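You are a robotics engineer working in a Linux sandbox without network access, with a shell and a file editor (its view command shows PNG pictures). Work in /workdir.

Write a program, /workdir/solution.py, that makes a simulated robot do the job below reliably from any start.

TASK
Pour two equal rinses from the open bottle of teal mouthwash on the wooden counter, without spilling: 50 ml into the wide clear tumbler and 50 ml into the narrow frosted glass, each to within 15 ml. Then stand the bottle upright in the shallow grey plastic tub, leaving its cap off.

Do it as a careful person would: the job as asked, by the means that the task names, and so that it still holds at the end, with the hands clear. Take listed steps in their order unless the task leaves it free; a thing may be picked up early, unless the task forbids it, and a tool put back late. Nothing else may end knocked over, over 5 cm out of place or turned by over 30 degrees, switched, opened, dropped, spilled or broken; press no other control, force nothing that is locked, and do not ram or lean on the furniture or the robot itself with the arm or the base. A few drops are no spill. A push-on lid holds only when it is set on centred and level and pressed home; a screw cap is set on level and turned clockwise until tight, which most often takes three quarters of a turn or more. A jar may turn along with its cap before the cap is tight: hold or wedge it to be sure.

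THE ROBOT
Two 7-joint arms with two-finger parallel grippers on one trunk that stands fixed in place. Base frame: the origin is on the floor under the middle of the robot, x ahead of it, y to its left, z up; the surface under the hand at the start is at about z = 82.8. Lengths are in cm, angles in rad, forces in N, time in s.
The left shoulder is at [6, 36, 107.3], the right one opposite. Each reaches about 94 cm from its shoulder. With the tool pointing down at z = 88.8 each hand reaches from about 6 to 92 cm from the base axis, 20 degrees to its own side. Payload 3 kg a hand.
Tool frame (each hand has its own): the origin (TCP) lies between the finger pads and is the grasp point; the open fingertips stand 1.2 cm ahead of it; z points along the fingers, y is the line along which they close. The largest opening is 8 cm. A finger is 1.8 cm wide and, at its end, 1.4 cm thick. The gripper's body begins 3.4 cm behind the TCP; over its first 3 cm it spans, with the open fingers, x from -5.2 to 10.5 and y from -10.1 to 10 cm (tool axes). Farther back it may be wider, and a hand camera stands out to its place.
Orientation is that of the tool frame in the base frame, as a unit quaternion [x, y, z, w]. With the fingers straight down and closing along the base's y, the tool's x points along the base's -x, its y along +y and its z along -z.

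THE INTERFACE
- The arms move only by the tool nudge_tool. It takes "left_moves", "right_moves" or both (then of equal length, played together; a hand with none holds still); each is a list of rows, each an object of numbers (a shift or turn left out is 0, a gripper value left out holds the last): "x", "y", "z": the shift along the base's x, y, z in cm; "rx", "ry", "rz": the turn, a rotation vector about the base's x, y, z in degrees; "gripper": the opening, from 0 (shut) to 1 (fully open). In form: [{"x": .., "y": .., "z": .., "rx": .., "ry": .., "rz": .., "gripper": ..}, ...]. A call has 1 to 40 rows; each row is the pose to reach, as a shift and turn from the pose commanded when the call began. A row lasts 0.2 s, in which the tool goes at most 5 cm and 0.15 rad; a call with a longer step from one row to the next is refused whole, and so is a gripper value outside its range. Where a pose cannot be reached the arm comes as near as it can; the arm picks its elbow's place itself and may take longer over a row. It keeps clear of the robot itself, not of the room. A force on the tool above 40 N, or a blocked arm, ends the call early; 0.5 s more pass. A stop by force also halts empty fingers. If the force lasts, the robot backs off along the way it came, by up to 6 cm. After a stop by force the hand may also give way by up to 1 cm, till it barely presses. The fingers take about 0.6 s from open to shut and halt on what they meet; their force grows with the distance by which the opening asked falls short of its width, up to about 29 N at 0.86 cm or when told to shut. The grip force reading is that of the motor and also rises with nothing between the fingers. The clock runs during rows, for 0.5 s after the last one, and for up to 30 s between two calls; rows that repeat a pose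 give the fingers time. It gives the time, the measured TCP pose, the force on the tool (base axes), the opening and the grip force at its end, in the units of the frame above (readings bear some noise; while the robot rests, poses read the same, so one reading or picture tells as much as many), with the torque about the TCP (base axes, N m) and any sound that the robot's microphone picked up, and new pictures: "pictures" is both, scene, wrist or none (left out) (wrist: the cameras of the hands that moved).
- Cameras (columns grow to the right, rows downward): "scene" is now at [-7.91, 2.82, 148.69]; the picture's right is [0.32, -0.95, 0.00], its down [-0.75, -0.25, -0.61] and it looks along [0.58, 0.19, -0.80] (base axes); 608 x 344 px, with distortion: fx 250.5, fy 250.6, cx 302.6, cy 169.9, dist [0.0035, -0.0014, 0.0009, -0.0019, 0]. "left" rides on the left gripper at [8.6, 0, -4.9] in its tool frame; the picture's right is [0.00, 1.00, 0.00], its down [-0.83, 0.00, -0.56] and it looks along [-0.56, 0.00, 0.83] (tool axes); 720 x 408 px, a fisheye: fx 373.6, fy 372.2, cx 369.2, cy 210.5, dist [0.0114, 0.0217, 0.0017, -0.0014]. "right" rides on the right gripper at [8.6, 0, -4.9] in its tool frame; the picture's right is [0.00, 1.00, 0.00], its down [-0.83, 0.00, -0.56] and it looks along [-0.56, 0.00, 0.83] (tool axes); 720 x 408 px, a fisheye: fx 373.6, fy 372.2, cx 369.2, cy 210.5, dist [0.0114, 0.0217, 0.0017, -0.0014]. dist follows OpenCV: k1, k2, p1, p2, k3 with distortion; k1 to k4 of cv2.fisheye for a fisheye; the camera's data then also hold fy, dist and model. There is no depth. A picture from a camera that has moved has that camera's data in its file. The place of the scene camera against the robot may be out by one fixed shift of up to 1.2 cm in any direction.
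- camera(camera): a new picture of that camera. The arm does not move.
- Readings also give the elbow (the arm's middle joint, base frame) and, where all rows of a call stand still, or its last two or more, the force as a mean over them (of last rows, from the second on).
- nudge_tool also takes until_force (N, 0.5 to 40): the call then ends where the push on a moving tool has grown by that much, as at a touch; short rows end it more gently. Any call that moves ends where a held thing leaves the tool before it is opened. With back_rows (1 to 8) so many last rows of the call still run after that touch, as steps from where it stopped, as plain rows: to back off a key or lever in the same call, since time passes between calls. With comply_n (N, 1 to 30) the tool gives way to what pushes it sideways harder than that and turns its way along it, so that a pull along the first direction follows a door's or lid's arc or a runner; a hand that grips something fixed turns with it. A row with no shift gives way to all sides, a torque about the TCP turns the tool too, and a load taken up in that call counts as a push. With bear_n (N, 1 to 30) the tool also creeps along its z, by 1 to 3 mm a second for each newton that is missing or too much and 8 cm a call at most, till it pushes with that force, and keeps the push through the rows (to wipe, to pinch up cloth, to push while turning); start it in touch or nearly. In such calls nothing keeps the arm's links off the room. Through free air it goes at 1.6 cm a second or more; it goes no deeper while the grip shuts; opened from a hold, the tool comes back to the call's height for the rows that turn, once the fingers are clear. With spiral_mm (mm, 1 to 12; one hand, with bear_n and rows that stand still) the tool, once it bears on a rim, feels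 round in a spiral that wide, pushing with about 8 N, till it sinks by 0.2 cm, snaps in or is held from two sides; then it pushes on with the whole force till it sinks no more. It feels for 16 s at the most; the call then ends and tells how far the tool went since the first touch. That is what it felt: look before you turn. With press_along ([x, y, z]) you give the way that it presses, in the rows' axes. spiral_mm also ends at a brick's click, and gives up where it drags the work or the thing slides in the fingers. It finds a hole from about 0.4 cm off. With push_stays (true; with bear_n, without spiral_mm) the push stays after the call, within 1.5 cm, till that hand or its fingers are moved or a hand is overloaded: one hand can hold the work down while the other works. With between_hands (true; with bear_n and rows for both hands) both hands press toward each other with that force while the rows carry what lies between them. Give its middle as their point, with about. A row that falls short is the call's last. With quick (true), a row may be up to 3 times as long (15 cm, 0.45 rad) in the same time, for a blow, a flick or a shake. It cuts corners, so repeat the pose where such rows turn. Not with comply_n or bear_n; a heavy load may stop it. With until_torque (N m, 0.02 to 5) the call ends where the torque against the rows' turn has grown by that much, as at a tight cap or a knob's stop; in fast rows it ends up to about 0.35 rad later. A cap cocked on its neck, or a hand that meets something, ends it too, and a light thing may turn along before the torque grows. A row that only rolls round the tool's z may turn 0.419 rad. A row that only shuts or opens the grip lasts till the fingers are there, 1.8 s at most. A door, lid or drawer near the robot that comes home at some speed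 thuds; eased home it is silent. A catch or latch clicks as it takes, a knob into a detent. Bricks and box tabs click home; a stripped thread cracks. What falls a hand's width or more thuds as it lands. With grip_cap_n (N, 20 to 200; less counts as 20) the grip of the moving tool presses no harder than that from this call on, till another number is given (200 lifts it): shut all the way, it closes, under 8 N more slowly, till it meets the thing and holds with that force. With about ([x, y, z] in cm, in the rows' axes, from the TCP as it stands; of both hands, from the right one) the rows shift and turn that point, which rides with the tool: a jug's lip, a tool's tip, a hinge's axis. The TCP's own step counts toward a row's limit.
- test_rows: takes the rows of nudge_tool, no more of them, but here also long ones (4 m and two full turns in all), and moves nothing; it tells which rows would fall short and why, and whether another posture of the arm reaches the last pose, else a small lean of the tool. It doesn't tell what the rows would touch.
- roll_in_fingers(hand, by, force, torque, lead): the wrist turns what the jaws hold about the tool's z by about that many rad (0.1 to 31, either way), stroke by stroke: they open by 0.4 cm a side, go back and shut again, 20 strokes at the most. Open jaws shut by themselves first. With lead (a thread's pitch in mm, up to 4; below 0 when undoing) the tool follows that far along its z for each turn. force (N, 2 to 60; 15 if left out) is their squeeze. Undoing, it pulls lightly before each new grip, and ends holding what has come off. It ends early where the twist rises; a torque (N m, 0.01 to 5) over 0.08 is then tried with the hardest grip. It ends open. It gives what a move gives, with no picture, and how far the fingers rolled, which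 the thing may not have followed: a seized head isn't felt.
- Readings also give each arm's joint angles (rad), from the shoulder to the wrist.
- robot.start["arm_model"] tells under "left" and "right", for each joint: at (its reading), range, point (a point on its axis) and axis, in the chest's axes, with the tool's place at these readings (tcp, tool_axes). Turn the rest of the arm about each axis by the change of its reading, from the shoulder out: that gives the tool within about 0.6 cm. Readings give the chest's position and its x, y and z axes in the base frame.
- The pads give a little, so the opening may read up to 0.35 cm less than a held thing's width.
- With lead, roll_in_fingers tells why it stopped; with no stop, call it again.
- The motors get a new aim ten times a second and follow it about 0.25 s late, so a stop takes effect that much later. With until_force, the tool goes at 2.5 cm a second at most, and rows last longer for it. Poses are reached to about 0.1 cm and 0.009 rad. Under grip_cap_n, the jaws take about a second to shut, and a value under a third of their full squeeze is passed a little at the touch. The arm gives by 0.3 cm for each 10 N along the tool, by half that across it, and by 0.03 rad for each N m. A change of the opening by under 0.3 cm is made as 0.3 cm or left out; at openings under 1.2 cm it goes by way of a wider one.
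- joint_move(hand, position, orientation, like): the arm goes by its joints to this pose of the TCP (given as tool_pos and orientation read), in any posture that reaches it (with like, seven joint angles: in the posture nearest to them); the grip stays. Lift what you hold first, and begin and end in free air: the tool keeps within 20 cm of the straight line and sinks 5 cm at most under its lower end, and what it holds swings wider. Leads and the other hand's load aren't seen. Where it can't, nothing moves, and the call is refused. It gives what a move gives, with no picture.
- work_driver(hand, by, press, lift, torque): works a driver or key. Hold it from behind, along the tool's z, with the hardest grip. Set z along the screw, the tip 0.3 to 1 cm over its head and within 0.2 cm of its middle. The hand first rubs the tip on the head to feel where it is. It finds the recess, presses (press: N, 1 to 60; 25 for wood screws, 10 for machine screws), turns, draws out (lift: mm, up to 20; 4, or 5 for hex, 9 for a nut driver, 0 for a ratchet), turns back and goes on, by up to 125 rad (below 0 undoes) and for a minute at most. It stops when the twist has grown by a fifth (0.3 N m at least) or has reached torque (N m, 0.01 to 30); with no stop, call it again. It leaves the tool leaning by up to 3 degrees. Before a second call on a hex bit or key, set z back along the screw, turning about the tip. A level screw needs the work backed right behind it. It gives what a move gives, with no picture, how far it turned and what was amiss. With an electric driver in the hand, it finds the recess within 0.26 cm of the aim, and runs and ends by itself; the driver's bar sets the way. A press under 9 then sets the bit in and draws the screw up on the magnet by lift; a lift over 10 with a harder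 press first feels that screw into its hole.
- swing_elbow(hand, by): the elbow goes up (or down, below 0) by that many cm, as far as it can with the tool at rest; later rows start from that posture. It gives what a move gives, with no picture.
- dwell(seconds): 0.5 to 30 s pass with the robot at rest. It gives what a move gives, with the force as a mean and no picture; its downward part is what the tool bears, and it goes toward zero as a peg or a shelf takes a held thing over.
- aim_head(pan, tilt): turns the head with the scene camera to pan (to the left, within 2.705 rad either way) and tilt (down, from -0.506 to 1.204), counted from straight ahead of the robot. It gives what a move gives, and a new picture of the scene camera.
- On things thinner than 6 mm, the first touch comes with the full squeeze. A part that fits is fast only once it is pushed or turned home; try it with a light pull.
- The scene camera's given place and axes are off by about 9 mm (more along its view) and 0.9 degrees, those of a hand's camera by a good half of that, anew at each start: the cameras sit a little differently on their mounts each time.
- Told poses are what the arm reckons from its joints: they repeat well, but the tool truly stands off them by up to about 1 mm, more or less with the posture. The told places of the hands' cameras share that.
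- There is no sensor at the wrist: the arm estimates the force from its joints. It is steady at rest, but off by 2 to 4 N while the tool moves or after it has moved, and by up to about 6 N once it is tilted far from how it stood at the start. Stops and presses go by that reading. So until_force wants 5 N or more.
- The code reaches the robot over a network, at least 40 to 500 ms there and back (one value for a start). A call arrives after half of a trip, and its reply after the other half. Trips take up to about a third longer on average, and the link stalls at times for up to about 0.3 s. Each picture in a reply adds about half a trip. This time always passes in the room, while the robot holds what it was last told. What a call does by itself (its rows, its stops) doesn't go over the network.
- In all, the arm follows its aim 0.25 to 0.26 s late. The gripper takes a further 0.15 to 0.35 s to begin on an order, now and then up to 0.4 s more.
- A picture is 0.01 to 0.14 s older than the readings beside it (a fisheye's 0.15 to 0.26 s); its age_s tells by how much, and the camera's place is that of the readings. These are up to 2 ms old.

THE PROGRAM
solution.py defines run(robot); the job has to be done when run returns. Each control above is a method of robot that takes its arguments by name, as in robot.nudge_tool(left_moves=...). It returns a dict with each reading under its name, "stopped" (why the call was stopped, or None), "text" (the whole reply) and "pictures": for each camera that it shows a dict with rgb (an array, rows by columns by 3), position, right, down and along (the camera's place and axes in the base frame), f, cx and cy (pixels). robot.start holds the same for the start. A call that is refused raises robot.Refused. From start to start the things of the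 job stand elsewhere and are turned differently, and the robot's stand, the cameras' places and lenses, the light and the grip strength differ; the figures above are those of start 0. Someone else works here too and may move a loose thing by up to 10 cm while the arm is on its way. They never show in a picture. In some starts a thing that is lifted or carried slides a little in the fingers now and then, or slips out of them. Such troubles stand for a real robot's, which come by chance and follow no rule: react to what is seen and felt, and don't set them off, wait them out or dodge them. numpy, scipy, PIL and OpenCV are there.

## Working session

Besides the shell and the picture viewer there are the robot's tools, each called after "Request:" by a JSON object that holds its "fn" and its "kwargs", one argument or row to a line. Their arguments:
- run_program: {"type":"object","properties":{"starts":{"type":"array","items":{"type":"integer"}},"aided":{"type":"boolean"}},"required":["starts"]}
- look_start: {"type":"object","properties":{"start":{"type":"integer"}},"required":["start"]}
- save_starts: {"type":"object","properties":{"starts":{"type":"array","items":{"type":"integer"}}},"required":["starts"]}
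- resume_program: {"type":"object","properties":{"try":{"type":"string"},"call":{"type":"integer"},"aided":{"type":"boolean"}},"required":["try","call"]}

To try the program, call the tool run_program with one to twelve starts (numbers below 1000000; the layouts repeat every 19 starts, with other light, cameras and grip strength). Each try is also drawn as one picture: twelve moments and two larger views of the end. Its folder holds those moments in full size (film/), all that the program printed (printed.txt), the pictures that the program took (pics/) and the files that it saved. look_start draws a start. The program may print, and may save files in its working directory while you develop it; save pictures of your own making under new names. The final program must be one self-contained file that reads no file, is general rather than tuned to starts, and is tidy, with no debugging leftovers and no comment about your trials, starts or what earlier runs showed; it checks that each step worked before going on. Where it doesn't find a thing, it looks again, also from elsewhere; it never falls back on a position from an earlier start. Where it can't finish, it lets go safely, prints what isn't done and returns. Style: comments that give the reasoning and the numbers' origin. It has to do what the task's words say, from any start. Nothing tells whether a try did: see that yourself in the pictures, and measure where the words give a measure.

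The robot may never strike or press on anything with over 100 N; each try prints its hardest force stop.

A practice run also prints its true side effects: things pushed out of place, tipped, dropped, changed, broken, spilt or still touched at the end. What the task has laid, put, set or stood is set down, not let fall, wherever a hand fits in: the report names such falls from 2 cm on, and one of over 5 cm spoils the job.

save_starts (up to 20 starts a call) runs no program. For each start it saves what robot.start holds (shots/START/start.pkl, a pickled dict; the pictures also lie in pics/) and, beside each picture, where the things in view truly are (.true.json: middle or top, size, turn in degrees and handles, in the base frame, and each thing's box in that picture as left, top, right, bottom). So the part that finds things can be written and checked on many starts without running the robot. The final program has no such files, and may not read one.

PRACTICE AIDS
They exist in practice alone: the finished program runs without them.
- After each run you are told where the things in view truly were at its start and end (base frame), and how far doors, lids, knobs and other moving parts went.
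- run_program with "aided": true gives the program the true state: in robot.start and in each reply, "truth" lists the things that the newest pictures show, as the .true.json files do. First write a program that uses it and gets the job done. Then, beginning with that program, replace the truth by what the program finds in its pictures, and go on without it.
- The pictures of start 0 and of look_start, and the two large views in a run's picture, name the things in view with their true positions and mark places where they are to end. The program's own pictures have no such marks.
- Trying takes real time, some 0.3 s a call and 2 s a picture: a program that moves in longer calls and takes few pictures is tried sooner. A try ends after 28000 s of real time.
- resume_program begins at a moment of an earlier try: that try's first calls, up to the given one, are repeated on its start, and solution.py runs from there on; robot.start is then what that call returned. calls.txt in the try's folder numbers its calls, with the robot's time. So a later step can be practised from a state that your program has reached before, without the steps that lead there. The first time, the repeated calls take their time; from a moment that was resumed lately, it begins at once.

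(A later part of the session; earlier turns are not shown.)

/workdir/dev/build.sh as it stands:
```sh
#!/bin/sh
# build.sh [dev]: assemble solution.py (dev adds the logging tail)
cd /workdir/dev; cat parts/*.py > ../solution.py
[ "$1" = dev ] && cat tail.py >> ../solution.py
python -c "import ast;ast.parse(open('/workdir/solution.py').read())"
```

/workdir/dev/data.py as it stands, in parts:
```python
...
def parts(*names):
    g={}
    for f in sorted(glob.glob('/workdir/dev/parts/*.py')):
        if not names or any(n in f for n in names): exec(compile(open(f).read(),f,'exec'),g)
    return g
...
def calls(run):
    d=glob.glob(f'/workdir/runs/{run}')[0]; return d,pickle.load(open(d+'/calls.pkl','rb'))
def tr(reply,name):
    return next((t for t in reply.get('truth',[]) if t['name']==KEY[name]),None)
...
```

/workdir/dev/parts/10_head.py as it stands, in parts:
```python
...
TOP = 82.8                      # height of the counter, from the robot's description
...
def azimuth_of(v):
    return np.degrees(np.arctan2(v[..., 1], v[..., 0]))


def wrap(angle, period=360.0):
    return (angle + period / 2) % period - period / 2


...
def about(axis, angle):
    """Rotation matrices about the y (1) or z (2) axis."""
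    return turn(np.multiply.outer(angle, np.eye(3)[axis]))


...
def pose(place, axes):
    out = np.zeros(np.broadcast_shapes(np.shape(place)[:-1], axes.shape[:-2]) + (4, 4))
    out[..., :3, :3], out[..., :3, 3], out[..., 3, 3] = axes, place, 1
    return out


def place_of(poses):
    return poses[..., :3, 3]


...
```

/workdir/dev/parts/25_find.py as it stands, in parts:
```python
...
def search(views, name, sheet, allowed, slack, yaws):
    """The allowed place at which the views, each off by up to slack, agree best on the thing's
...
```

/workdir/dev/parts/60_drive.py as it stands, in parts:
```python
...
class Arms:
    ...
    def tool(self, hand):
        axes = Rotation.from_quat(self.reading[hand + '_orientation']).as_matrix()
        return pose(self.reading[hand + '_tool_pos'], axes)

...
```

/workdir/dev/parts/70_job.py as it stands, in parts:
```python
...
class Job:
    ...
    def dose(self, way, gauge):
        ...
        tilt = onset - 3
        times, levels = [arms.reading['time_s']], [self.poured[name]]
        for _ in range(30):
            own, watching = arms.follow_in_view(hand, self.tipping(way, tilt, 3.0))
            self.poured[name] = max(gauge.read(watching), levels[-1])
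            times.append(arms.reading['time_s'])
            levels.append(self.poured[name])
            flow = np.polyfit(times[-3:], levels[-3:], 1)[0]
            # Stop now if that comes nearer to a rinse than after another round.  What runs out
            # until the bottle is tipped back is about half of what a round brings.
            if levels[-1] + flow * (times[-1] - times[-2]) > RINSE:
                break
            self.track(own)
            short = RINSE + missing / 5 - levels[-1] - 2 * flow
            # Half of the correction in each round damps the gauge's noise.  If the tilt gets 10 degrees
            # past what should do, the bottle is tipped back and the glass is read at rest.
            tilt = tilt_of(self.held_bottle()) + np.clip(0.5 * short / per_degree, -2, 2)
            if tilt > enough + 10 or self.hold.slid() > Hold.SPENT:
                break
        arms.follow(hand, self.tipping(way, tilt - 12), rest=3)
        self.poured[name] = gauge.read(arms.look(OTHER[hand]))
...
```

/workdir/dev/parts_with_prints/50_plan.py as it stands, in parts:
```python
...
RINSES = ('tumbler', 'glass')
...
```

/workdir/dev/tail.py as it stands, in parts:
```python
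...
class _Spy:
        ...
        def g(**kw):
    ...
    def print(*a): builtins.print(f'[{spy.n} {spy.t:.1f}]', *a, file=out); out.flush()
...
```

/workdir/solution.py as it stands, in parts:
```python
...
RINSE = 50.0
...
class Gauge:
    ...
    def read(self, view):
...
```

View /workdir/runs/016_start1904/film.png

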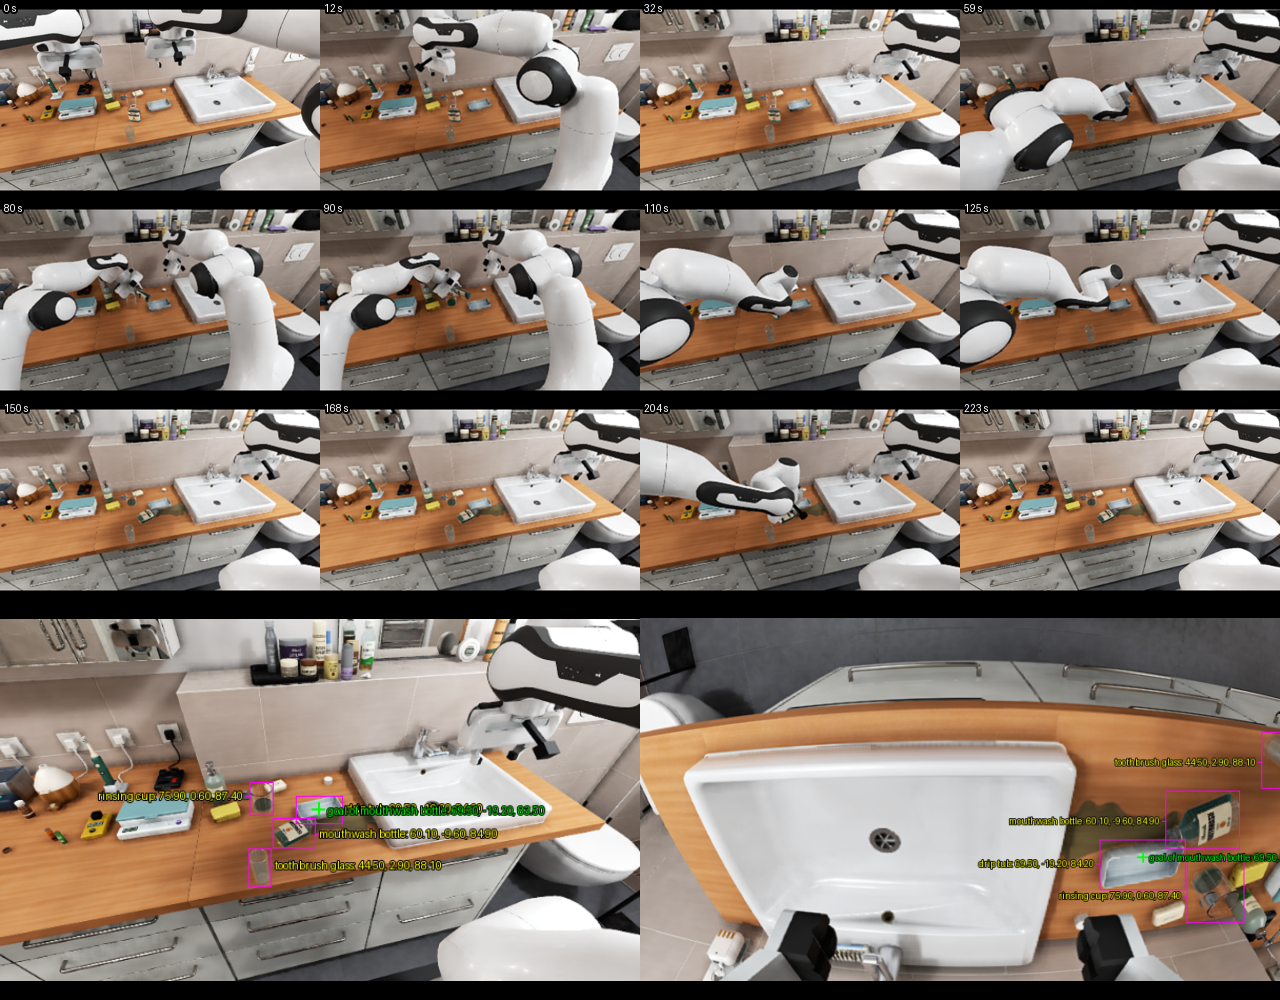

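```bash
cd /workdir/dev; cat > t58.py <<'E'
from data import *
G=parts(); globals().update(G)
d,L=calls(sys.argv[1]); lo,hi=map(int,sys.argv[2:4])
for n,k,kw,r,st,who in L:
    if lo<=n<=hi:
        b=tr(r,'bottle')
        print(n,k,who[:4],kw,r.get('time_s'),r.get('left_tool_pos'),r.get('left_orientation'),r.get('left_gripper_width'),r.get('left_grasp_force'),r.get('left_force'),b and (b['centre'],b['tilt']))
        if r.get('stopped'): print(r['text'][:1500])
E
python t58.py 016_start1904 61 77; echo; sed -n 22,36p ../runs/014_start1904/calls.txt; cat ../runs/014_start1904/printed.txt
```

```text
61 nudge_tool ['nudge', 'feel', 'set_down', 'stand_aside'] {'left_moves': 13, 'until_force': 8} 106.6 [61.52, -1.81, 92.4] [0.935, 0.25, 0.245, -0.064] 4.16 25.3 [2.6, -0.6, -3.4] ([62.5, -1.2, 90.1], 0)
time_s: 106.6
left_tool_pos: [61.52, -1.81, 92.4]
left_orientation: [0.935, 0.25, 0.245, -0.064]
left_force: [2.6, -0.6, -3.4]
left_wrist_torque: [0.05, 0.18, 0.38]
left_gripper_width: 4.16
left_grasp_force: 25.3
left_joint angles: [0.937, 0.497, -0.293, 1.861, -0.55, 0.686, -1.517]
left_elbow: [21.0, 19.62, 131.3]
right_tool_pos: [37.98, -51.99, 120.03]
right_orientation: [-0.003, 1.0, -0.001, 0.0]
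right_force: [0.9, -2.0, 0.2]
right_wrist_torque: [0.28, 0.1, 0.1]
right_gripper_width: 8.0
right_grasp_force: 0.0
right_joint angles: [0.117, -0.716, -0.419, 2.332, -0.274, 1.485, -0.187]
right_elbow: [-8.6, -41.1, 136.1]
left joints allow a turn about the tool's z of: [2.269, -4.538]
chest position: [-0.01, 0.01, 107.3]
chest axes: [[1.0, 0.0, 0.0], [0.0, 1.0, 0.0], [0.0, 0.0, 1.0]]
head pan, tilt: [-0.222, 0.682]
stopped in row 8 (left hand): the force on the tool changed by as much as was asked; the commanded pose now lies on the row's line, as far along as the tool got
62 camera ['look', 'track', 'set_down', 'stand_aside'] {'camera': 'left'} None None None None None None ([62.5, -1.2, 90.1], 0)
63 nudge_tool ['nudge', 'set_fingers', 'let_go', 'set_down'] {'left_moves': 1} 108.3 [61.55, -1.81, 92.39] [0.934, 0.251, 0.245, -0.064] 6.44 0.0 [3.0, -1.1, -0.9] ([62.6, -1.2, 90.1], 0)
64 nudge_tool ['nudge', 'follow', 'move', 'let_go'] {'left_moves': 7} 110.3 [58.48, -3.55, 99.67] [0.934, 0.251, 0.245, -0.064] 6.44 0.1 [3.5, -0.9, -1.4] ([62.6, -1.2, 90.1], 0)
65 camera ['look', 'set_down', 'stand_aside', 'advance'] {'camera': 'left'} None None None None None None ([62.6, -1.2, 90.1], 0)
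66 test_rows ['reaches', 'travel', 'take', 'advance'] {'left_moves': 17} None None None None None None ([62.6, -1.2, 90.1], 0)
67 nudge_tool ['nudge', 'follow', 'travel', 'take'] {'left_moves': 8} 112.9 [58.59, -3.62, 98.65] [0.893, 0.237, 0.369, -0.1] 6.44 0.1 [2.8, -1.5, -1.5] ([62.6, -1.2, 90.1], 0)
68 camera ['look', 'grasp', 'take', 'advance'] {'camera': 'left'} None None None None None None ([62.6, -1.2, 90.1], 0)
69 nudge_tool ['nudge', 'follow', 'move', 'grasp'] {'left_moves': 6} 114.9 [61.62, -1.96, 91.3] [0.887, 0.261, 0.365, -0.109] 6.44 0.0 [2.5, -1.8, -1.1] ([62.6, -1.2, 90.1], 0)
70 nudge_tool ['nudge', 'set_fingers', 'grasp', 'take'] {'left_moves': 1} 116.7 [61.63, -1.97, 91.27] [0.887, 0.261, 0.365, -0.11] 4.16 25.0 [2.9, -1.4, -1.2] ([62.6, -1.3, 90.1], 1)
71 camera ['look', 'grasp', 'take', 'advance'] {'camera': 'left'} None None None None None None ([62.6, -1.3, 90.1], 1)
72 nudge_tool ['nudge', 'follow', 'grasp', 'take'] {'left_moves': 6} 118.7 [61.62, -1.9, 104.23] [0.887, 0.261, 0.364, -0.109] 4.16 25.2 [3.9, -3.2, -2.5] ([62.6, -1.2, 103.1], 1)
73 camera ['look', 'track', 'advance', 'work'] {'camera': 'left'} None None None None None None ([62.6, -1.2, 103.1], 1)
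74 test_rows ['reaches', 'travel', 'pour', 'advance'] {'left_moves': 28} None None None None None None ([62.6, -1.3, 103.1], 1)
75 nudge_tool ['nudge', 'follow', 'travel', 'pour'] {'left_moves': 9} 125.9 [50.11, -0.5, 108.11] [0.941, 0.222, 0.248, -0.06] 0.62 0.1 [3.2, -0.1, -1.0] ([60.1, -9.6, 84.9], 90)
time_s: 125.9
left_tool_pos: [50.11, -0.5, 108.11]
left_orientation: [0.941, 0.222, 0.248, -0.06]
left_force: [3.2, -0.1, -1.0]
left_wrist_torque: [-0.07, 0.18, 0.28]
left_gripper_width: 0.62
left_grasp_force: 0.1
left_joint angles: [1.023, 0.003, -0.211, 2.103, -0.611, 0.969, -1.531]
left_elbow: [11.7, 29.9, 138.9]
right_tool_pos: [37.99, -51.98, 120.02]
right_orientation: [-0.003, 1.0, -0.001, -0.001]
right_force: [0.5, -0.2, 0.1]
right_wrist_torque: [0.1, 0.12, 0.06]
right_gripper_width: 8.0
right_grasp_force: 0.0
right_joint angles: [0.117, -0.716, -0.419, 2.332, -0.272, 1.485, -0.187]
right_elbow: [-8.52, -41.08, 136.09]
left joints allow a turn about the tool's z of: [2.094, -3.491]
chest position: [-0.01, 0.01, 107.3]
chest axes: [[1.0, 0.0001, 0.0], [-0.0001, 1.0, 0.0001], [0.0, -0.0001, 1.0]]
head pan, tilt: [-0.222, 0.682]
heard: thud
stopped in row 4 (left hand): the held thing left the tool; the commanded pose is now the measured one
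76 nudge_tool ['nudge', 'set_fingers', 'recover', 'work'] {'left_moves': 1} 127.5 [50.11, -0.5, 108.14] [0.941, 0.222, 0.248, -0.06] 6.4 0.0 [3.5, -0.4, -0.8] ([60.0, -9.6, 84.9], 90)
77 camera ['look', 'recover', 'work', 'run'] {'camera': 'left'} None None None None None None ([60.0, -9.6, 84.9], 90)

22 53.5 s nudge_tool
23 53.6 s camera
24 55.5 s nudge_tool
25 57.2 s nudge_tool
26 57.3 s camera
27 59.1 s nudge_tool
28 60.5 s nudge_tool
29 60.6 s camera
30 60.9 s test_rows
31 64.7 s nudge_tool
32 65.0 s test_rows
33 70.4 s nudge_tool
34 70.5 s camera
35 70.8 s test_rows
36 76.0 s nudge_tool
Setback: the bottle is not in the fingers any more.
Setback: the bottle is not where it was.
The tumbler holds 50 ml.
The glass holds 47 ml.
```

```bash
cd /workdir/runs; grep -l "" 01[0-6]*/printed.txt | wc -l; grep -H "left the tool" 0*/log.txt | cut -c1-110; grep -H "fingers any more" 014*/printed.txt; cd ../dev; cat t27.py; python t27.py 016 1907 8 1904
```

```text
54
010_start8/log.txt:[203 326.3]    STOP stopped in row 14 (right hand): the held thing left the tool; the comma
011_start0/log.txt:[28 64.2]    STOP stopped in row 6 (left hand): the held thing left the tool; the commanded
011_start10/log.txt:[74 132.9]    STOP stopped in row 6 (left hand): the held thing left the tool; the command
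011_start2/log.txt:[52 99.2]    STOP stopped in row 6 (left hand): the held thing left the tool; the commanded
012_start36/log.txt:[27 68.0]    STOP stopped in row 6 (left hand): the held thing left the tool; the commande
012_start36/log.txt:[53 119.3]    STOP stopped in row 6 (left hand): the held thing left the tool; the command
012_start36/log.txt:[170 288.8]    STOP stopped in row 6 (left hand): the held thing left the tool; the comman
013_start10/log.txt:[75 136.8]    STOP stopped in row 5 (left hand): the held thing left the tool; the command
013_start2/log.txt:[52 97.4]    STOP stopped in row 6 (left hand): the held thing left the tool; the commanded
013_start60/log.txt:[48 98.6]    STOP stopped in row 6 (right hand): the held thing left the tool; the command
016_start1904/log.txt:[75 125.9]    STOP stopped in row 4 (left hand): the held thing left the tool; the comma
014_start1904/printed.txt:Setback: the bottle is not in the fingers any more.
014_start1907/printed.txt:Setback: the bottle is not in the fingers any more.
# inspection close-ups with rings at 35/50/65 ml: t27.py RUNPREFIX starts...
from t23 import *
def depth(name,v):
    f,r,g=HOLLOWS[name]; d=np.arange(0,8,.01); return np.interp(v,np.pi*(r+g*d/2)**2*d,d)
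def shot(run,name,n,ppc=36):
    d,L=calls(run); P=pics_of(d,L); st=L[n-1][4]; h=list(P[n])[0]; v=view(G,P[n][h],st['mounts'])
    t=tr(L[n-1][3],name); p=np.r_[t['centre'][:2],TOP] if t else st['things'][name][0]
    cam=place_of(v.pose()); away=unit((p-cam)*[1,1,0]); side=np.cross(away,UP); w=4.3; top=4.5 if name=='tumbler' else 7
    U,W=np.meshgrid(np.arange(-w,w,1/ppc),np.arange(top,top-(6 if name=='tumbler' else 8),-1/ppc))
    im=cv2.remap(v.rgb.astype(np.uint8),*np.moveaxis(v.project(p+U[...,None]*side+W[...,None]*UP).astype(np.float32),-1,0),cv2.INTER_CUBIC)
    im=(255*(im/255.)**.7).astype(np.uint8); f,r,g=HOLLOWS[name]
    for ml,c,az in((0,(255,0,0),180),(35,(255,255,0),0),(50,(255,0,255),0),(65,(255,255,0),0)):
        dd=depth(name,ml); Q=p+heading(azimuth_of(away)+az+np.r_[-60:-15:5,20:61:5])*(r+g*dd)+(f+dd)*UP; k=((p-cam)@away)/((Q-cam)@away); X=cam+(Q-cam)*k[:,None]-p
        for a,b in zip(X@side,X[:,2]): im[int((top-b)*ppc),int((a+w)*ppc)-1:int((a+w)*ppc)+2]=c
    cv2.putText(im,f'{run[4:]} {st["poured"][name]:.0f}',(2,14),0,.5,(0,0,255)); return im
if __name__=='__main__':
    ims=[]
    for s in sys.argv[2:]:
        run=f'{sys.argv[1]}_start{s}'; got={}
        for l in open(f'/workdir/runs/{run}/log.txt'):
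            if 'inspect' in l: got[l.split()[3]]=int(l[1:].split()[0])
        ims.append(np.vstack([shot(run,k,got[k]) if k in got else np.zeros((216 if k=='tumbler' else 288,310,3),np.uint8) for k in RINSES]))
    sheet('/tmp/m.png',ims,6)
```

View /tmp/m.png

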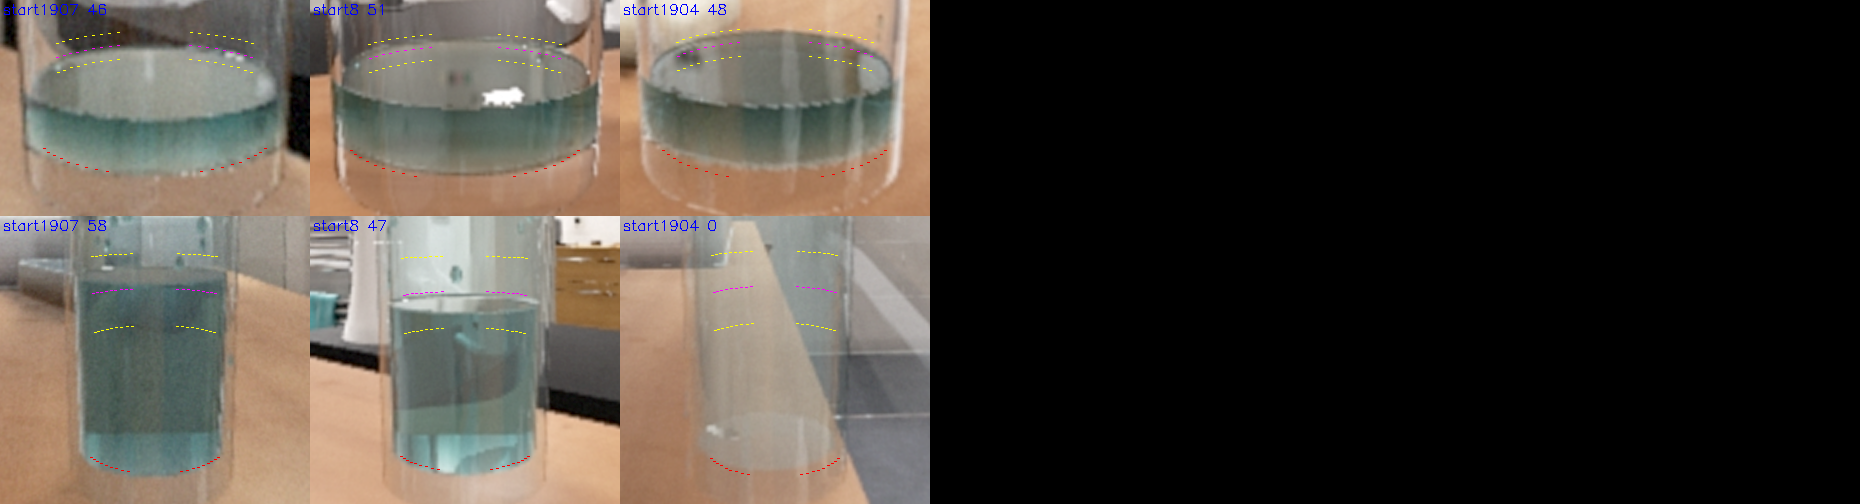

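```bash
cd /workdir/dev; cat > t59.py <<'E'
from data import *
G=parts(); globals().update(G)
rows=[]
for d in sorted(glob.glob('/workdir/runs/01[1236]*')):
    run=d.split('/')[-1]; d,L=calls(run); k_lift=0
    for i,(n,k,kw,r,st,who) in enumerate(L):
        if k=='nudge_tool' and who[1:3]==['follow','grasp']:
            k_lift+=1; h=st['hold']['hand']; pre=L[i-2][3]; b=tr(L[i-1][3],'bottle'); tool=st['tools'][h]
            B=pose(np.r_[b['centre'][:2],TOP],about(2,b['yaw'])); g=np.linalg.inv(B)@tool
            yaw=wrap(azimuth_of(g[:3,1])-90,180); p=place_of(g)*(1 if g[0,2]>0 else np.array([-1,-1,1]))
            a=tr(r,'bottle'); t2=pose(r[h+'_tool_pos'],Rotation.from_quat(r[h+'_orientation']).as_matrix())
            slide=(t2[2,3]-tool[2,3])-(a['centre'][2]-b['centre'][2]) if a else np.nan
            rows.append((run,k_lift,n,h,st['hold']['style'],pre[h+'_gripper_width'],pre[h+'_grasp_force'],p.round(1),round(yaw),b['tilt'],pre[h+'_force'],round(slide,1),bool(r['stopped']),a and a['tilt'],r['time_s']))
pickle.dump(rows,open('/tmp/lifts.pkl','wb'))
print(len(rows))
bad={r[0].split('start')[1] for r in rows if r[12] or r[11]>1.0}
for r in rows:
    if r[0].split('start')[1] in bad or r[0].endswith('1904') or r[0].endswith('1907'): print(*r)
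ok=[r for r in rows if not r[12] and r[11]<1]
print('ok: force',np.percentile([r[6] for r in ok],[0,25,50,75,100]),'width',np.percentile([r[5] for r in ok],[0,25,50,75,100]),'style1',np.mean([r[4] for r in ok]),'left',np.mean([r[3]=='left' for r in ok]))
E
python t59.py
```

```text
77
011_start0 1 28 left 0 4.14 29.5 [-1.2  0.1  8.6] 1 0 [2.6, -0.3, 2.6] 12.3 True 0 64.2
011_start0 2 58 left 0 4.14 28.9 [-1.1  0.   8.5] 1 1 [3.3, 2.3, 1.2] -0.0 False 1 117.3
011_start10 1 27 right 0 4.16 40.4 [-1.3  0.   8.5] 2 0 [0.8, 2.4, -0.1] 0.3 False 0 67.8
011_start10 2 74 left 0 4.14 40.0 [-1.4  0.   8.6] 0 1 [0.1, 0.1, 0.3] 11.4 True 0 132.9
011_start10 3 97 left 0 4.14 39.6 [-1.4  0.1  8.5] 0 1 [-1.3, 0.8, 1.0] -0.0 False 1 176.1
011_start10 4 122 left 1 4.05 39.6 [-2.   0.   8.4] 0 1 [-0.8, -0.4, 0.4] 0.0 False 1 202.3
011_start10 5 171 right 0 4.12 39.7 [-1.2  0.   8.5] 0 0 [3.5, -0.7, -3.4] 0.0 False 0 273.9
011_start2 1 28 right 1 4.07 42.1 [-1.8 -0.1  8.5] -1 0 [-1.5, 1.7, -1.2] 0.2 False 3 63.2
011_start2 2 52 left 0 4.12 42.2 [-1.4  0.   8.5] 0 1 [0.9, 1.7, -0.7] 12.2 True 0 99.2
011_start2 3 78 left 0 4.12 42.8 [-1.3 -0.   8.5] 0 1 [3.2, 3.2, -0.4] 0.0 False 1 141.3
011_start8 1 27 right 0 4.14 20.2 [-1.2  0.   8.5] -1 0 [2.3, 3.3, 2.4] 1.1 False 1 66.9
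011_start8 2 47 right 0 4.14 19.9 [-1.2 -0.   8.4] 0 0 [1.0, 3.9, 1.8] 0.0 False 0 89.7
012_start36 1 27 left 0 4.13 35.6 [-1.6  0.   8.5] -2 1 [-0.1, 0.6, 1.7] 11.3 True 0 68.0
012_start36 2 53 left 0 4.37 34.9 [-1.6  0.2  8.4] -11 1 [-3.6, -0.9, 0.5] 9.5 True 0 119.3
012_start36 3 99 left 0 4.1 34.6 [-1.5  0.1  8.5] -2 0 [0.5, 0.7, 0.2] 0.2 False 3 175.3
012_start36 4 145 left 0 4.13 35.2 [-1.4 -0.   8.5] 0 0 [1.8, 1.4, -0.1] 0.0 False 0 247.6
012_start36 5 170 left 0 4.08 35.1 [-1.6 -0.   8.5] 0 1 [-1.8, -0.4, -1.0] 12.3 True 0 288.8
012_start36 6 194 left 0 4.24 35.1 [-1.6  0.1  8.4] -5 0 [-3.4, -0.1, -0.9] -0.0 False 0 334.8
013_start0 1 28 left 0 4.14 29.1 [-1.1  0.1  8.5] -2 1 [3.5, -2.1, 1.9] 0.5 False 0 67.0
013_start10 1 27 right 0 4.14 40.3 [-1.2  0.1  8.5] 0 0 [2.2, 1.0, -0.4] -0.0 False 0 66.4
013_start10 2 75 left 0 4.12 39.8 [-1.3 -0.   8.5] 0 0 [-0.2, -0.9, 0.1] 8.5 True 0 136.8
013_start10 3 84 left 0 4.12 40.2 [-1.4 -0.   8.5] -1 0 [-1.8, 0.1, 1.6] -0.0 False 0 147.2
013_start10 4 107 left 1 4.05 40.9 [-2.   0.   8.4] -1 0 [-0.7, -0.3, 1.0] -0.1 False 0 174.0
013_start10 5 154 right 0 4.12 39.8 [-1.4 -0.   8.5] 1 0 [1.8, 0.9, -1.6] 0.2 False 1 244.0
013_start2 1 28 right 1 4.07 41.8 [-1.9 -0.   8.4] 0 0 [-1.9, 0.9, 0.4] 0.0 False 0 62.0
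013_start2 2 52 left 0 4.09 42.3 [-1.5 -0.   8.6] 1 0 [1.1, 2.1, -0.8] 12.5 True 0 97.4
013_start2 3 61 left 0 4.1 42.1 [-1.6 -0.1  8.5] 0 2 [2.7, 1.6, 2.6] -0.1 False 2 106.3
013_start2 4 113 left 0 4.1 41.9 [-1.5 -0.   8.5] 1 0 [-1.4, -0.1, 1.9] 0.1 False 2 171.0
013_start36 1 27 left 0 4.1 35.3 [-1.6 -0.   8.5] 1 1 [0.4, 0.4, 0.9] -0.1 False 2 69.9
013_start60 1 48 right 0 4.14 29.9 [-1.3 -0.   8.5] 1 0 [1.5, -0.9, -0.2] 11.4 True 0 98.6
013_start60 2 57 right 0 4.14 30.3 [-1.2  0.   8.5] 0 0 [1.2, -2.2, -0.1] -0.0 False 0 108.7
013_start60 3 144 right 0 4.13 29.9 [-1.3 -0.   8.5] 0 0 [1.0, 0.0, 1.4] -0.0 False 0 239.4
013_start8 1 27 right 0 4.14 19.6 [-1.2 -0.1  8.4] 2 0 [2.5, 3.4, 1.7] 2.4 False 1 63.1
013_start8 2 47 right 0 4.14 19.7 [-1.2 -0.1  8.5] 1 0 [0.4, 2.1, 1.8] 0.0 False 0 86.5
016_start1904 1 27 left 0 4.16 25.0 [-1.2  0.   8.5] -1 0 [4.1, -2.9, -0.9] -0.0 False 0 63.1
016_start1904 2 72 left 0 4.16 25.0 [-1.2 -0.1  8.5] 2 1 [2.9, -1.4, -1.2] -0.0 False 1 118.7
016_start1907 1 27 left 0 4.16 20.9 [-1.2  0.   8.5] 2 0 [0.0, 3.2, 2.4] -0.0 False 0 65.2
016_start8 1 27 right 0 4.14 19.6 [-1.3  0.   8.4] 0 0 [2.0, 2.9, 2.2] -0.0 False 0 66.1
ok: force [19.6   25.525 35.15  39.775 43.9  ] width [4.05   4.1125 4.13   4.14   4.24  ] style1 0.12121212121212122 left 0.5454545454545454
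```

```bash
cd /workdir/dev
cat > t60.py <<'E'
from data import *
G=parts(); globals().update(G)
import os
for d in sorted(sum([glob.glob(f'/workdir/runs/{a}*') for a in sys.argv[1:]],[])):
    run=d.split('/')[-1]; d,L=calls(run); line=''
    for i,(n,k,kw,r,st,who) in enumerate(L[:-1]):
        if 'dose' in who[:3] and st['todo'][0] in RINSES:
            name=st['todo'][0]; b=tr(r,'bottle'); p=L[i+1][4]['poured'][name]
            if k=='camera': print(run[4:],name[:3],line,'=>',round(p)); line=''
            elif who[1]=='follow_in_view': line+=f" {b['tilt'] if b else '?'}:{p:.0f}"
E
python t60.py 013 016
```

```text
start0 tum  73:0 75:0 77:0 79:0 81:16 83:24 84:39 => 42
start0 tum  79:42 79:43 80:43 81:43 81:43 82:43 82:43 83:44 83:48 83:49 => 49
start0 gla  79:0 81:0 83:0 85:0 87:9 89:20 91:29 92:40 92:50 => 51
start10 tum  71:0 73:0 75:0 77:0 79:0 78:17 80:18 82:22 84:32 85:43 => 49
start10 gla  79:0 81:0 83:0 85:0 87:0 89:15 91:26 92:36 93:46 => 48
start2 tum  73:0 75:0 77:0 79:0 81:14 83:25 84:36 84:41 85:45 85:49 => 54
start2 gla  81:0 83:0 85:0 86:0 89:9 91:18 93:29 93:40 => 44
start36 tum  73:0 75:0 77:0 79:0 81:13 83:26 80:39 => 39
start36 tum  79:39 79:41 80:41 81:41 82:41 82:41 83:42 84:47 84:52 => 53
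start36 gla  81:0 83:0 85:0 87:7 89:16 91:25 93:40 => 48
start60 tum  74:0 76:0 77:0 79:0 82:23 83:27 84:39 85:46 => 50
start60 gla  80:0 82:0 80:0 => 0
start60 gla  79:0 81:0 83:0 85:0 87:6 89:19 => 26
start60 gla  84:26 86:26 88:26 90:30 91:38 92:47 => 51
start61 tum  75:0 77:0 79:0 80:0 82:13 85:22 86:34 87:48 => 51
start61 gla  81:0 83:0 85:0 87:0 89:10 91:20 93:31 93:38 94:51 => 53
start64 tum  72:0 74:0 77:0 79:0 81:0 83:19 84:31 84:39 84:43 85:50 => 50
start64 gla  80:0 82:0 84:0 86:17 88:17 89:17 91:26 => 33
start64 gla  84:33 85:33 86:33 88:33 89:33 91:38 92:43 92:48 => 51
start68 tum  74:0 76:0 77:0 79:0 81:16 83:27 84:36 85:46 => 50
start68 gla  80:0 82:0 83:0 85:0 88:6 90:16 92:27 93:39 => 47
start69 tum  72:0 75:0 77:0 79:0 81:12 83:19 84:31 85:43 => 47
start69 gla  78:0 80:0 82:0 84:0 86:6 88:13 90:22 92:33 92:44 => 47
start70 tum  71:0 72:0 74:0 76:0 79:0 80:17 82:23 84:35 85:40 86:48 => 60
start70 gla  82:0 84:0 86:0 88:6 90:16 92:30 93:41 => 45
start73 tum  73:0 75:0 77:0 79:0 81:15 83:25 84:34 84:45 => 46
start73 gla  80:0 82:0 84:0 86:0 88:10 90:19 92:32 92:43 => 46
start8 tum  72:0 74:0 76:0 78:0 80:0 82:18 84:39 => 40
start8 tum  78:41 79:41 79:41 80:41 81:41 82:41 82:41 83:46 83:48 => 50
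start8 gla  80:0 82:0 84:0 86:0 88:16 90:26 91:38 92:48 => 49
start1904 tum  71:0 73:0 74:0 76:0 78:0 80:0 82:19 84:23 85:34 86:45 => 48
start1907 tum  71:0 73:0 75:0 77:0 79:0 81:8 83:21 85:36 => 46
start1907 gla  78:0 80:0 82:0 83:0 86:31 86:31 86:31 88:31 91:31 92:42 93:55 => 58
start8 tum  73:0 75:0 77:0 79:0 81:13 83:22 84:37 85:48 => 51
start8 gla  80:0 81:0 84:0 85:0 87:8 89:18 92:30 93:42 => 47
```

```bash
cd /workdir/dev; python - <<'E'
def sub(f, a, b):
    s = open(f).read(); assert s.count(a) == 1, (f, a, s.count(a)); open(f, 'w').write(s.replace(a, b))
sub('parts/70_job.py', """            # Stop now if that comes nearer to a rinse than after another round.  What runs out
            # until the bottle is tipped back is about half of what a round brings.
            if levels[-1] + flow * (times[-1] - times[-2]) > RINSE:
""", """            # Stop now if that comes nearer to a rinse than after another round.  What runs out
            # until the bottle is tipped back is about half of what a round brings.  Too little
            # can be topped up and too much cannot, so a round counts as the larger of two guesses.
            if levels[-1] + max(flow * (times[-1] - times[-2]), levels[-1] - levels[-2]) > RINSE:
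""")
E
./build.sh; python lint.py | tail -1; awk 'length>120' ../solution.py | wc -l; tail -22 ../solution.py; cp ../solution.py solution_017.py
```

```text
1477 lines
0
                    self.stand_aside([])
                for hand in SIDE:
                    self.park(hand)
                return
            except Setback as setback:
                print(f'Setback: {setback}.')
                self.hold = None if isinstance(setback, Missing) else self.hold


def run(robot):
    job = Job(robot)
    try:
        job.work()
    except (Unfinished, Setback) as reason:
        print(f'Stopped: {reason}.')
    finally:
        job.leave()
    for step in job.todo:
        print('Not done: ' + ('the bottle is not in the tub.' if step == 'tub' else f'the rinse in the {step}.'))
    for name in RINSES:
        if job.poured[name] > RINSE + 15:
            print(f'Not done right: the {name} holds too much.')
```

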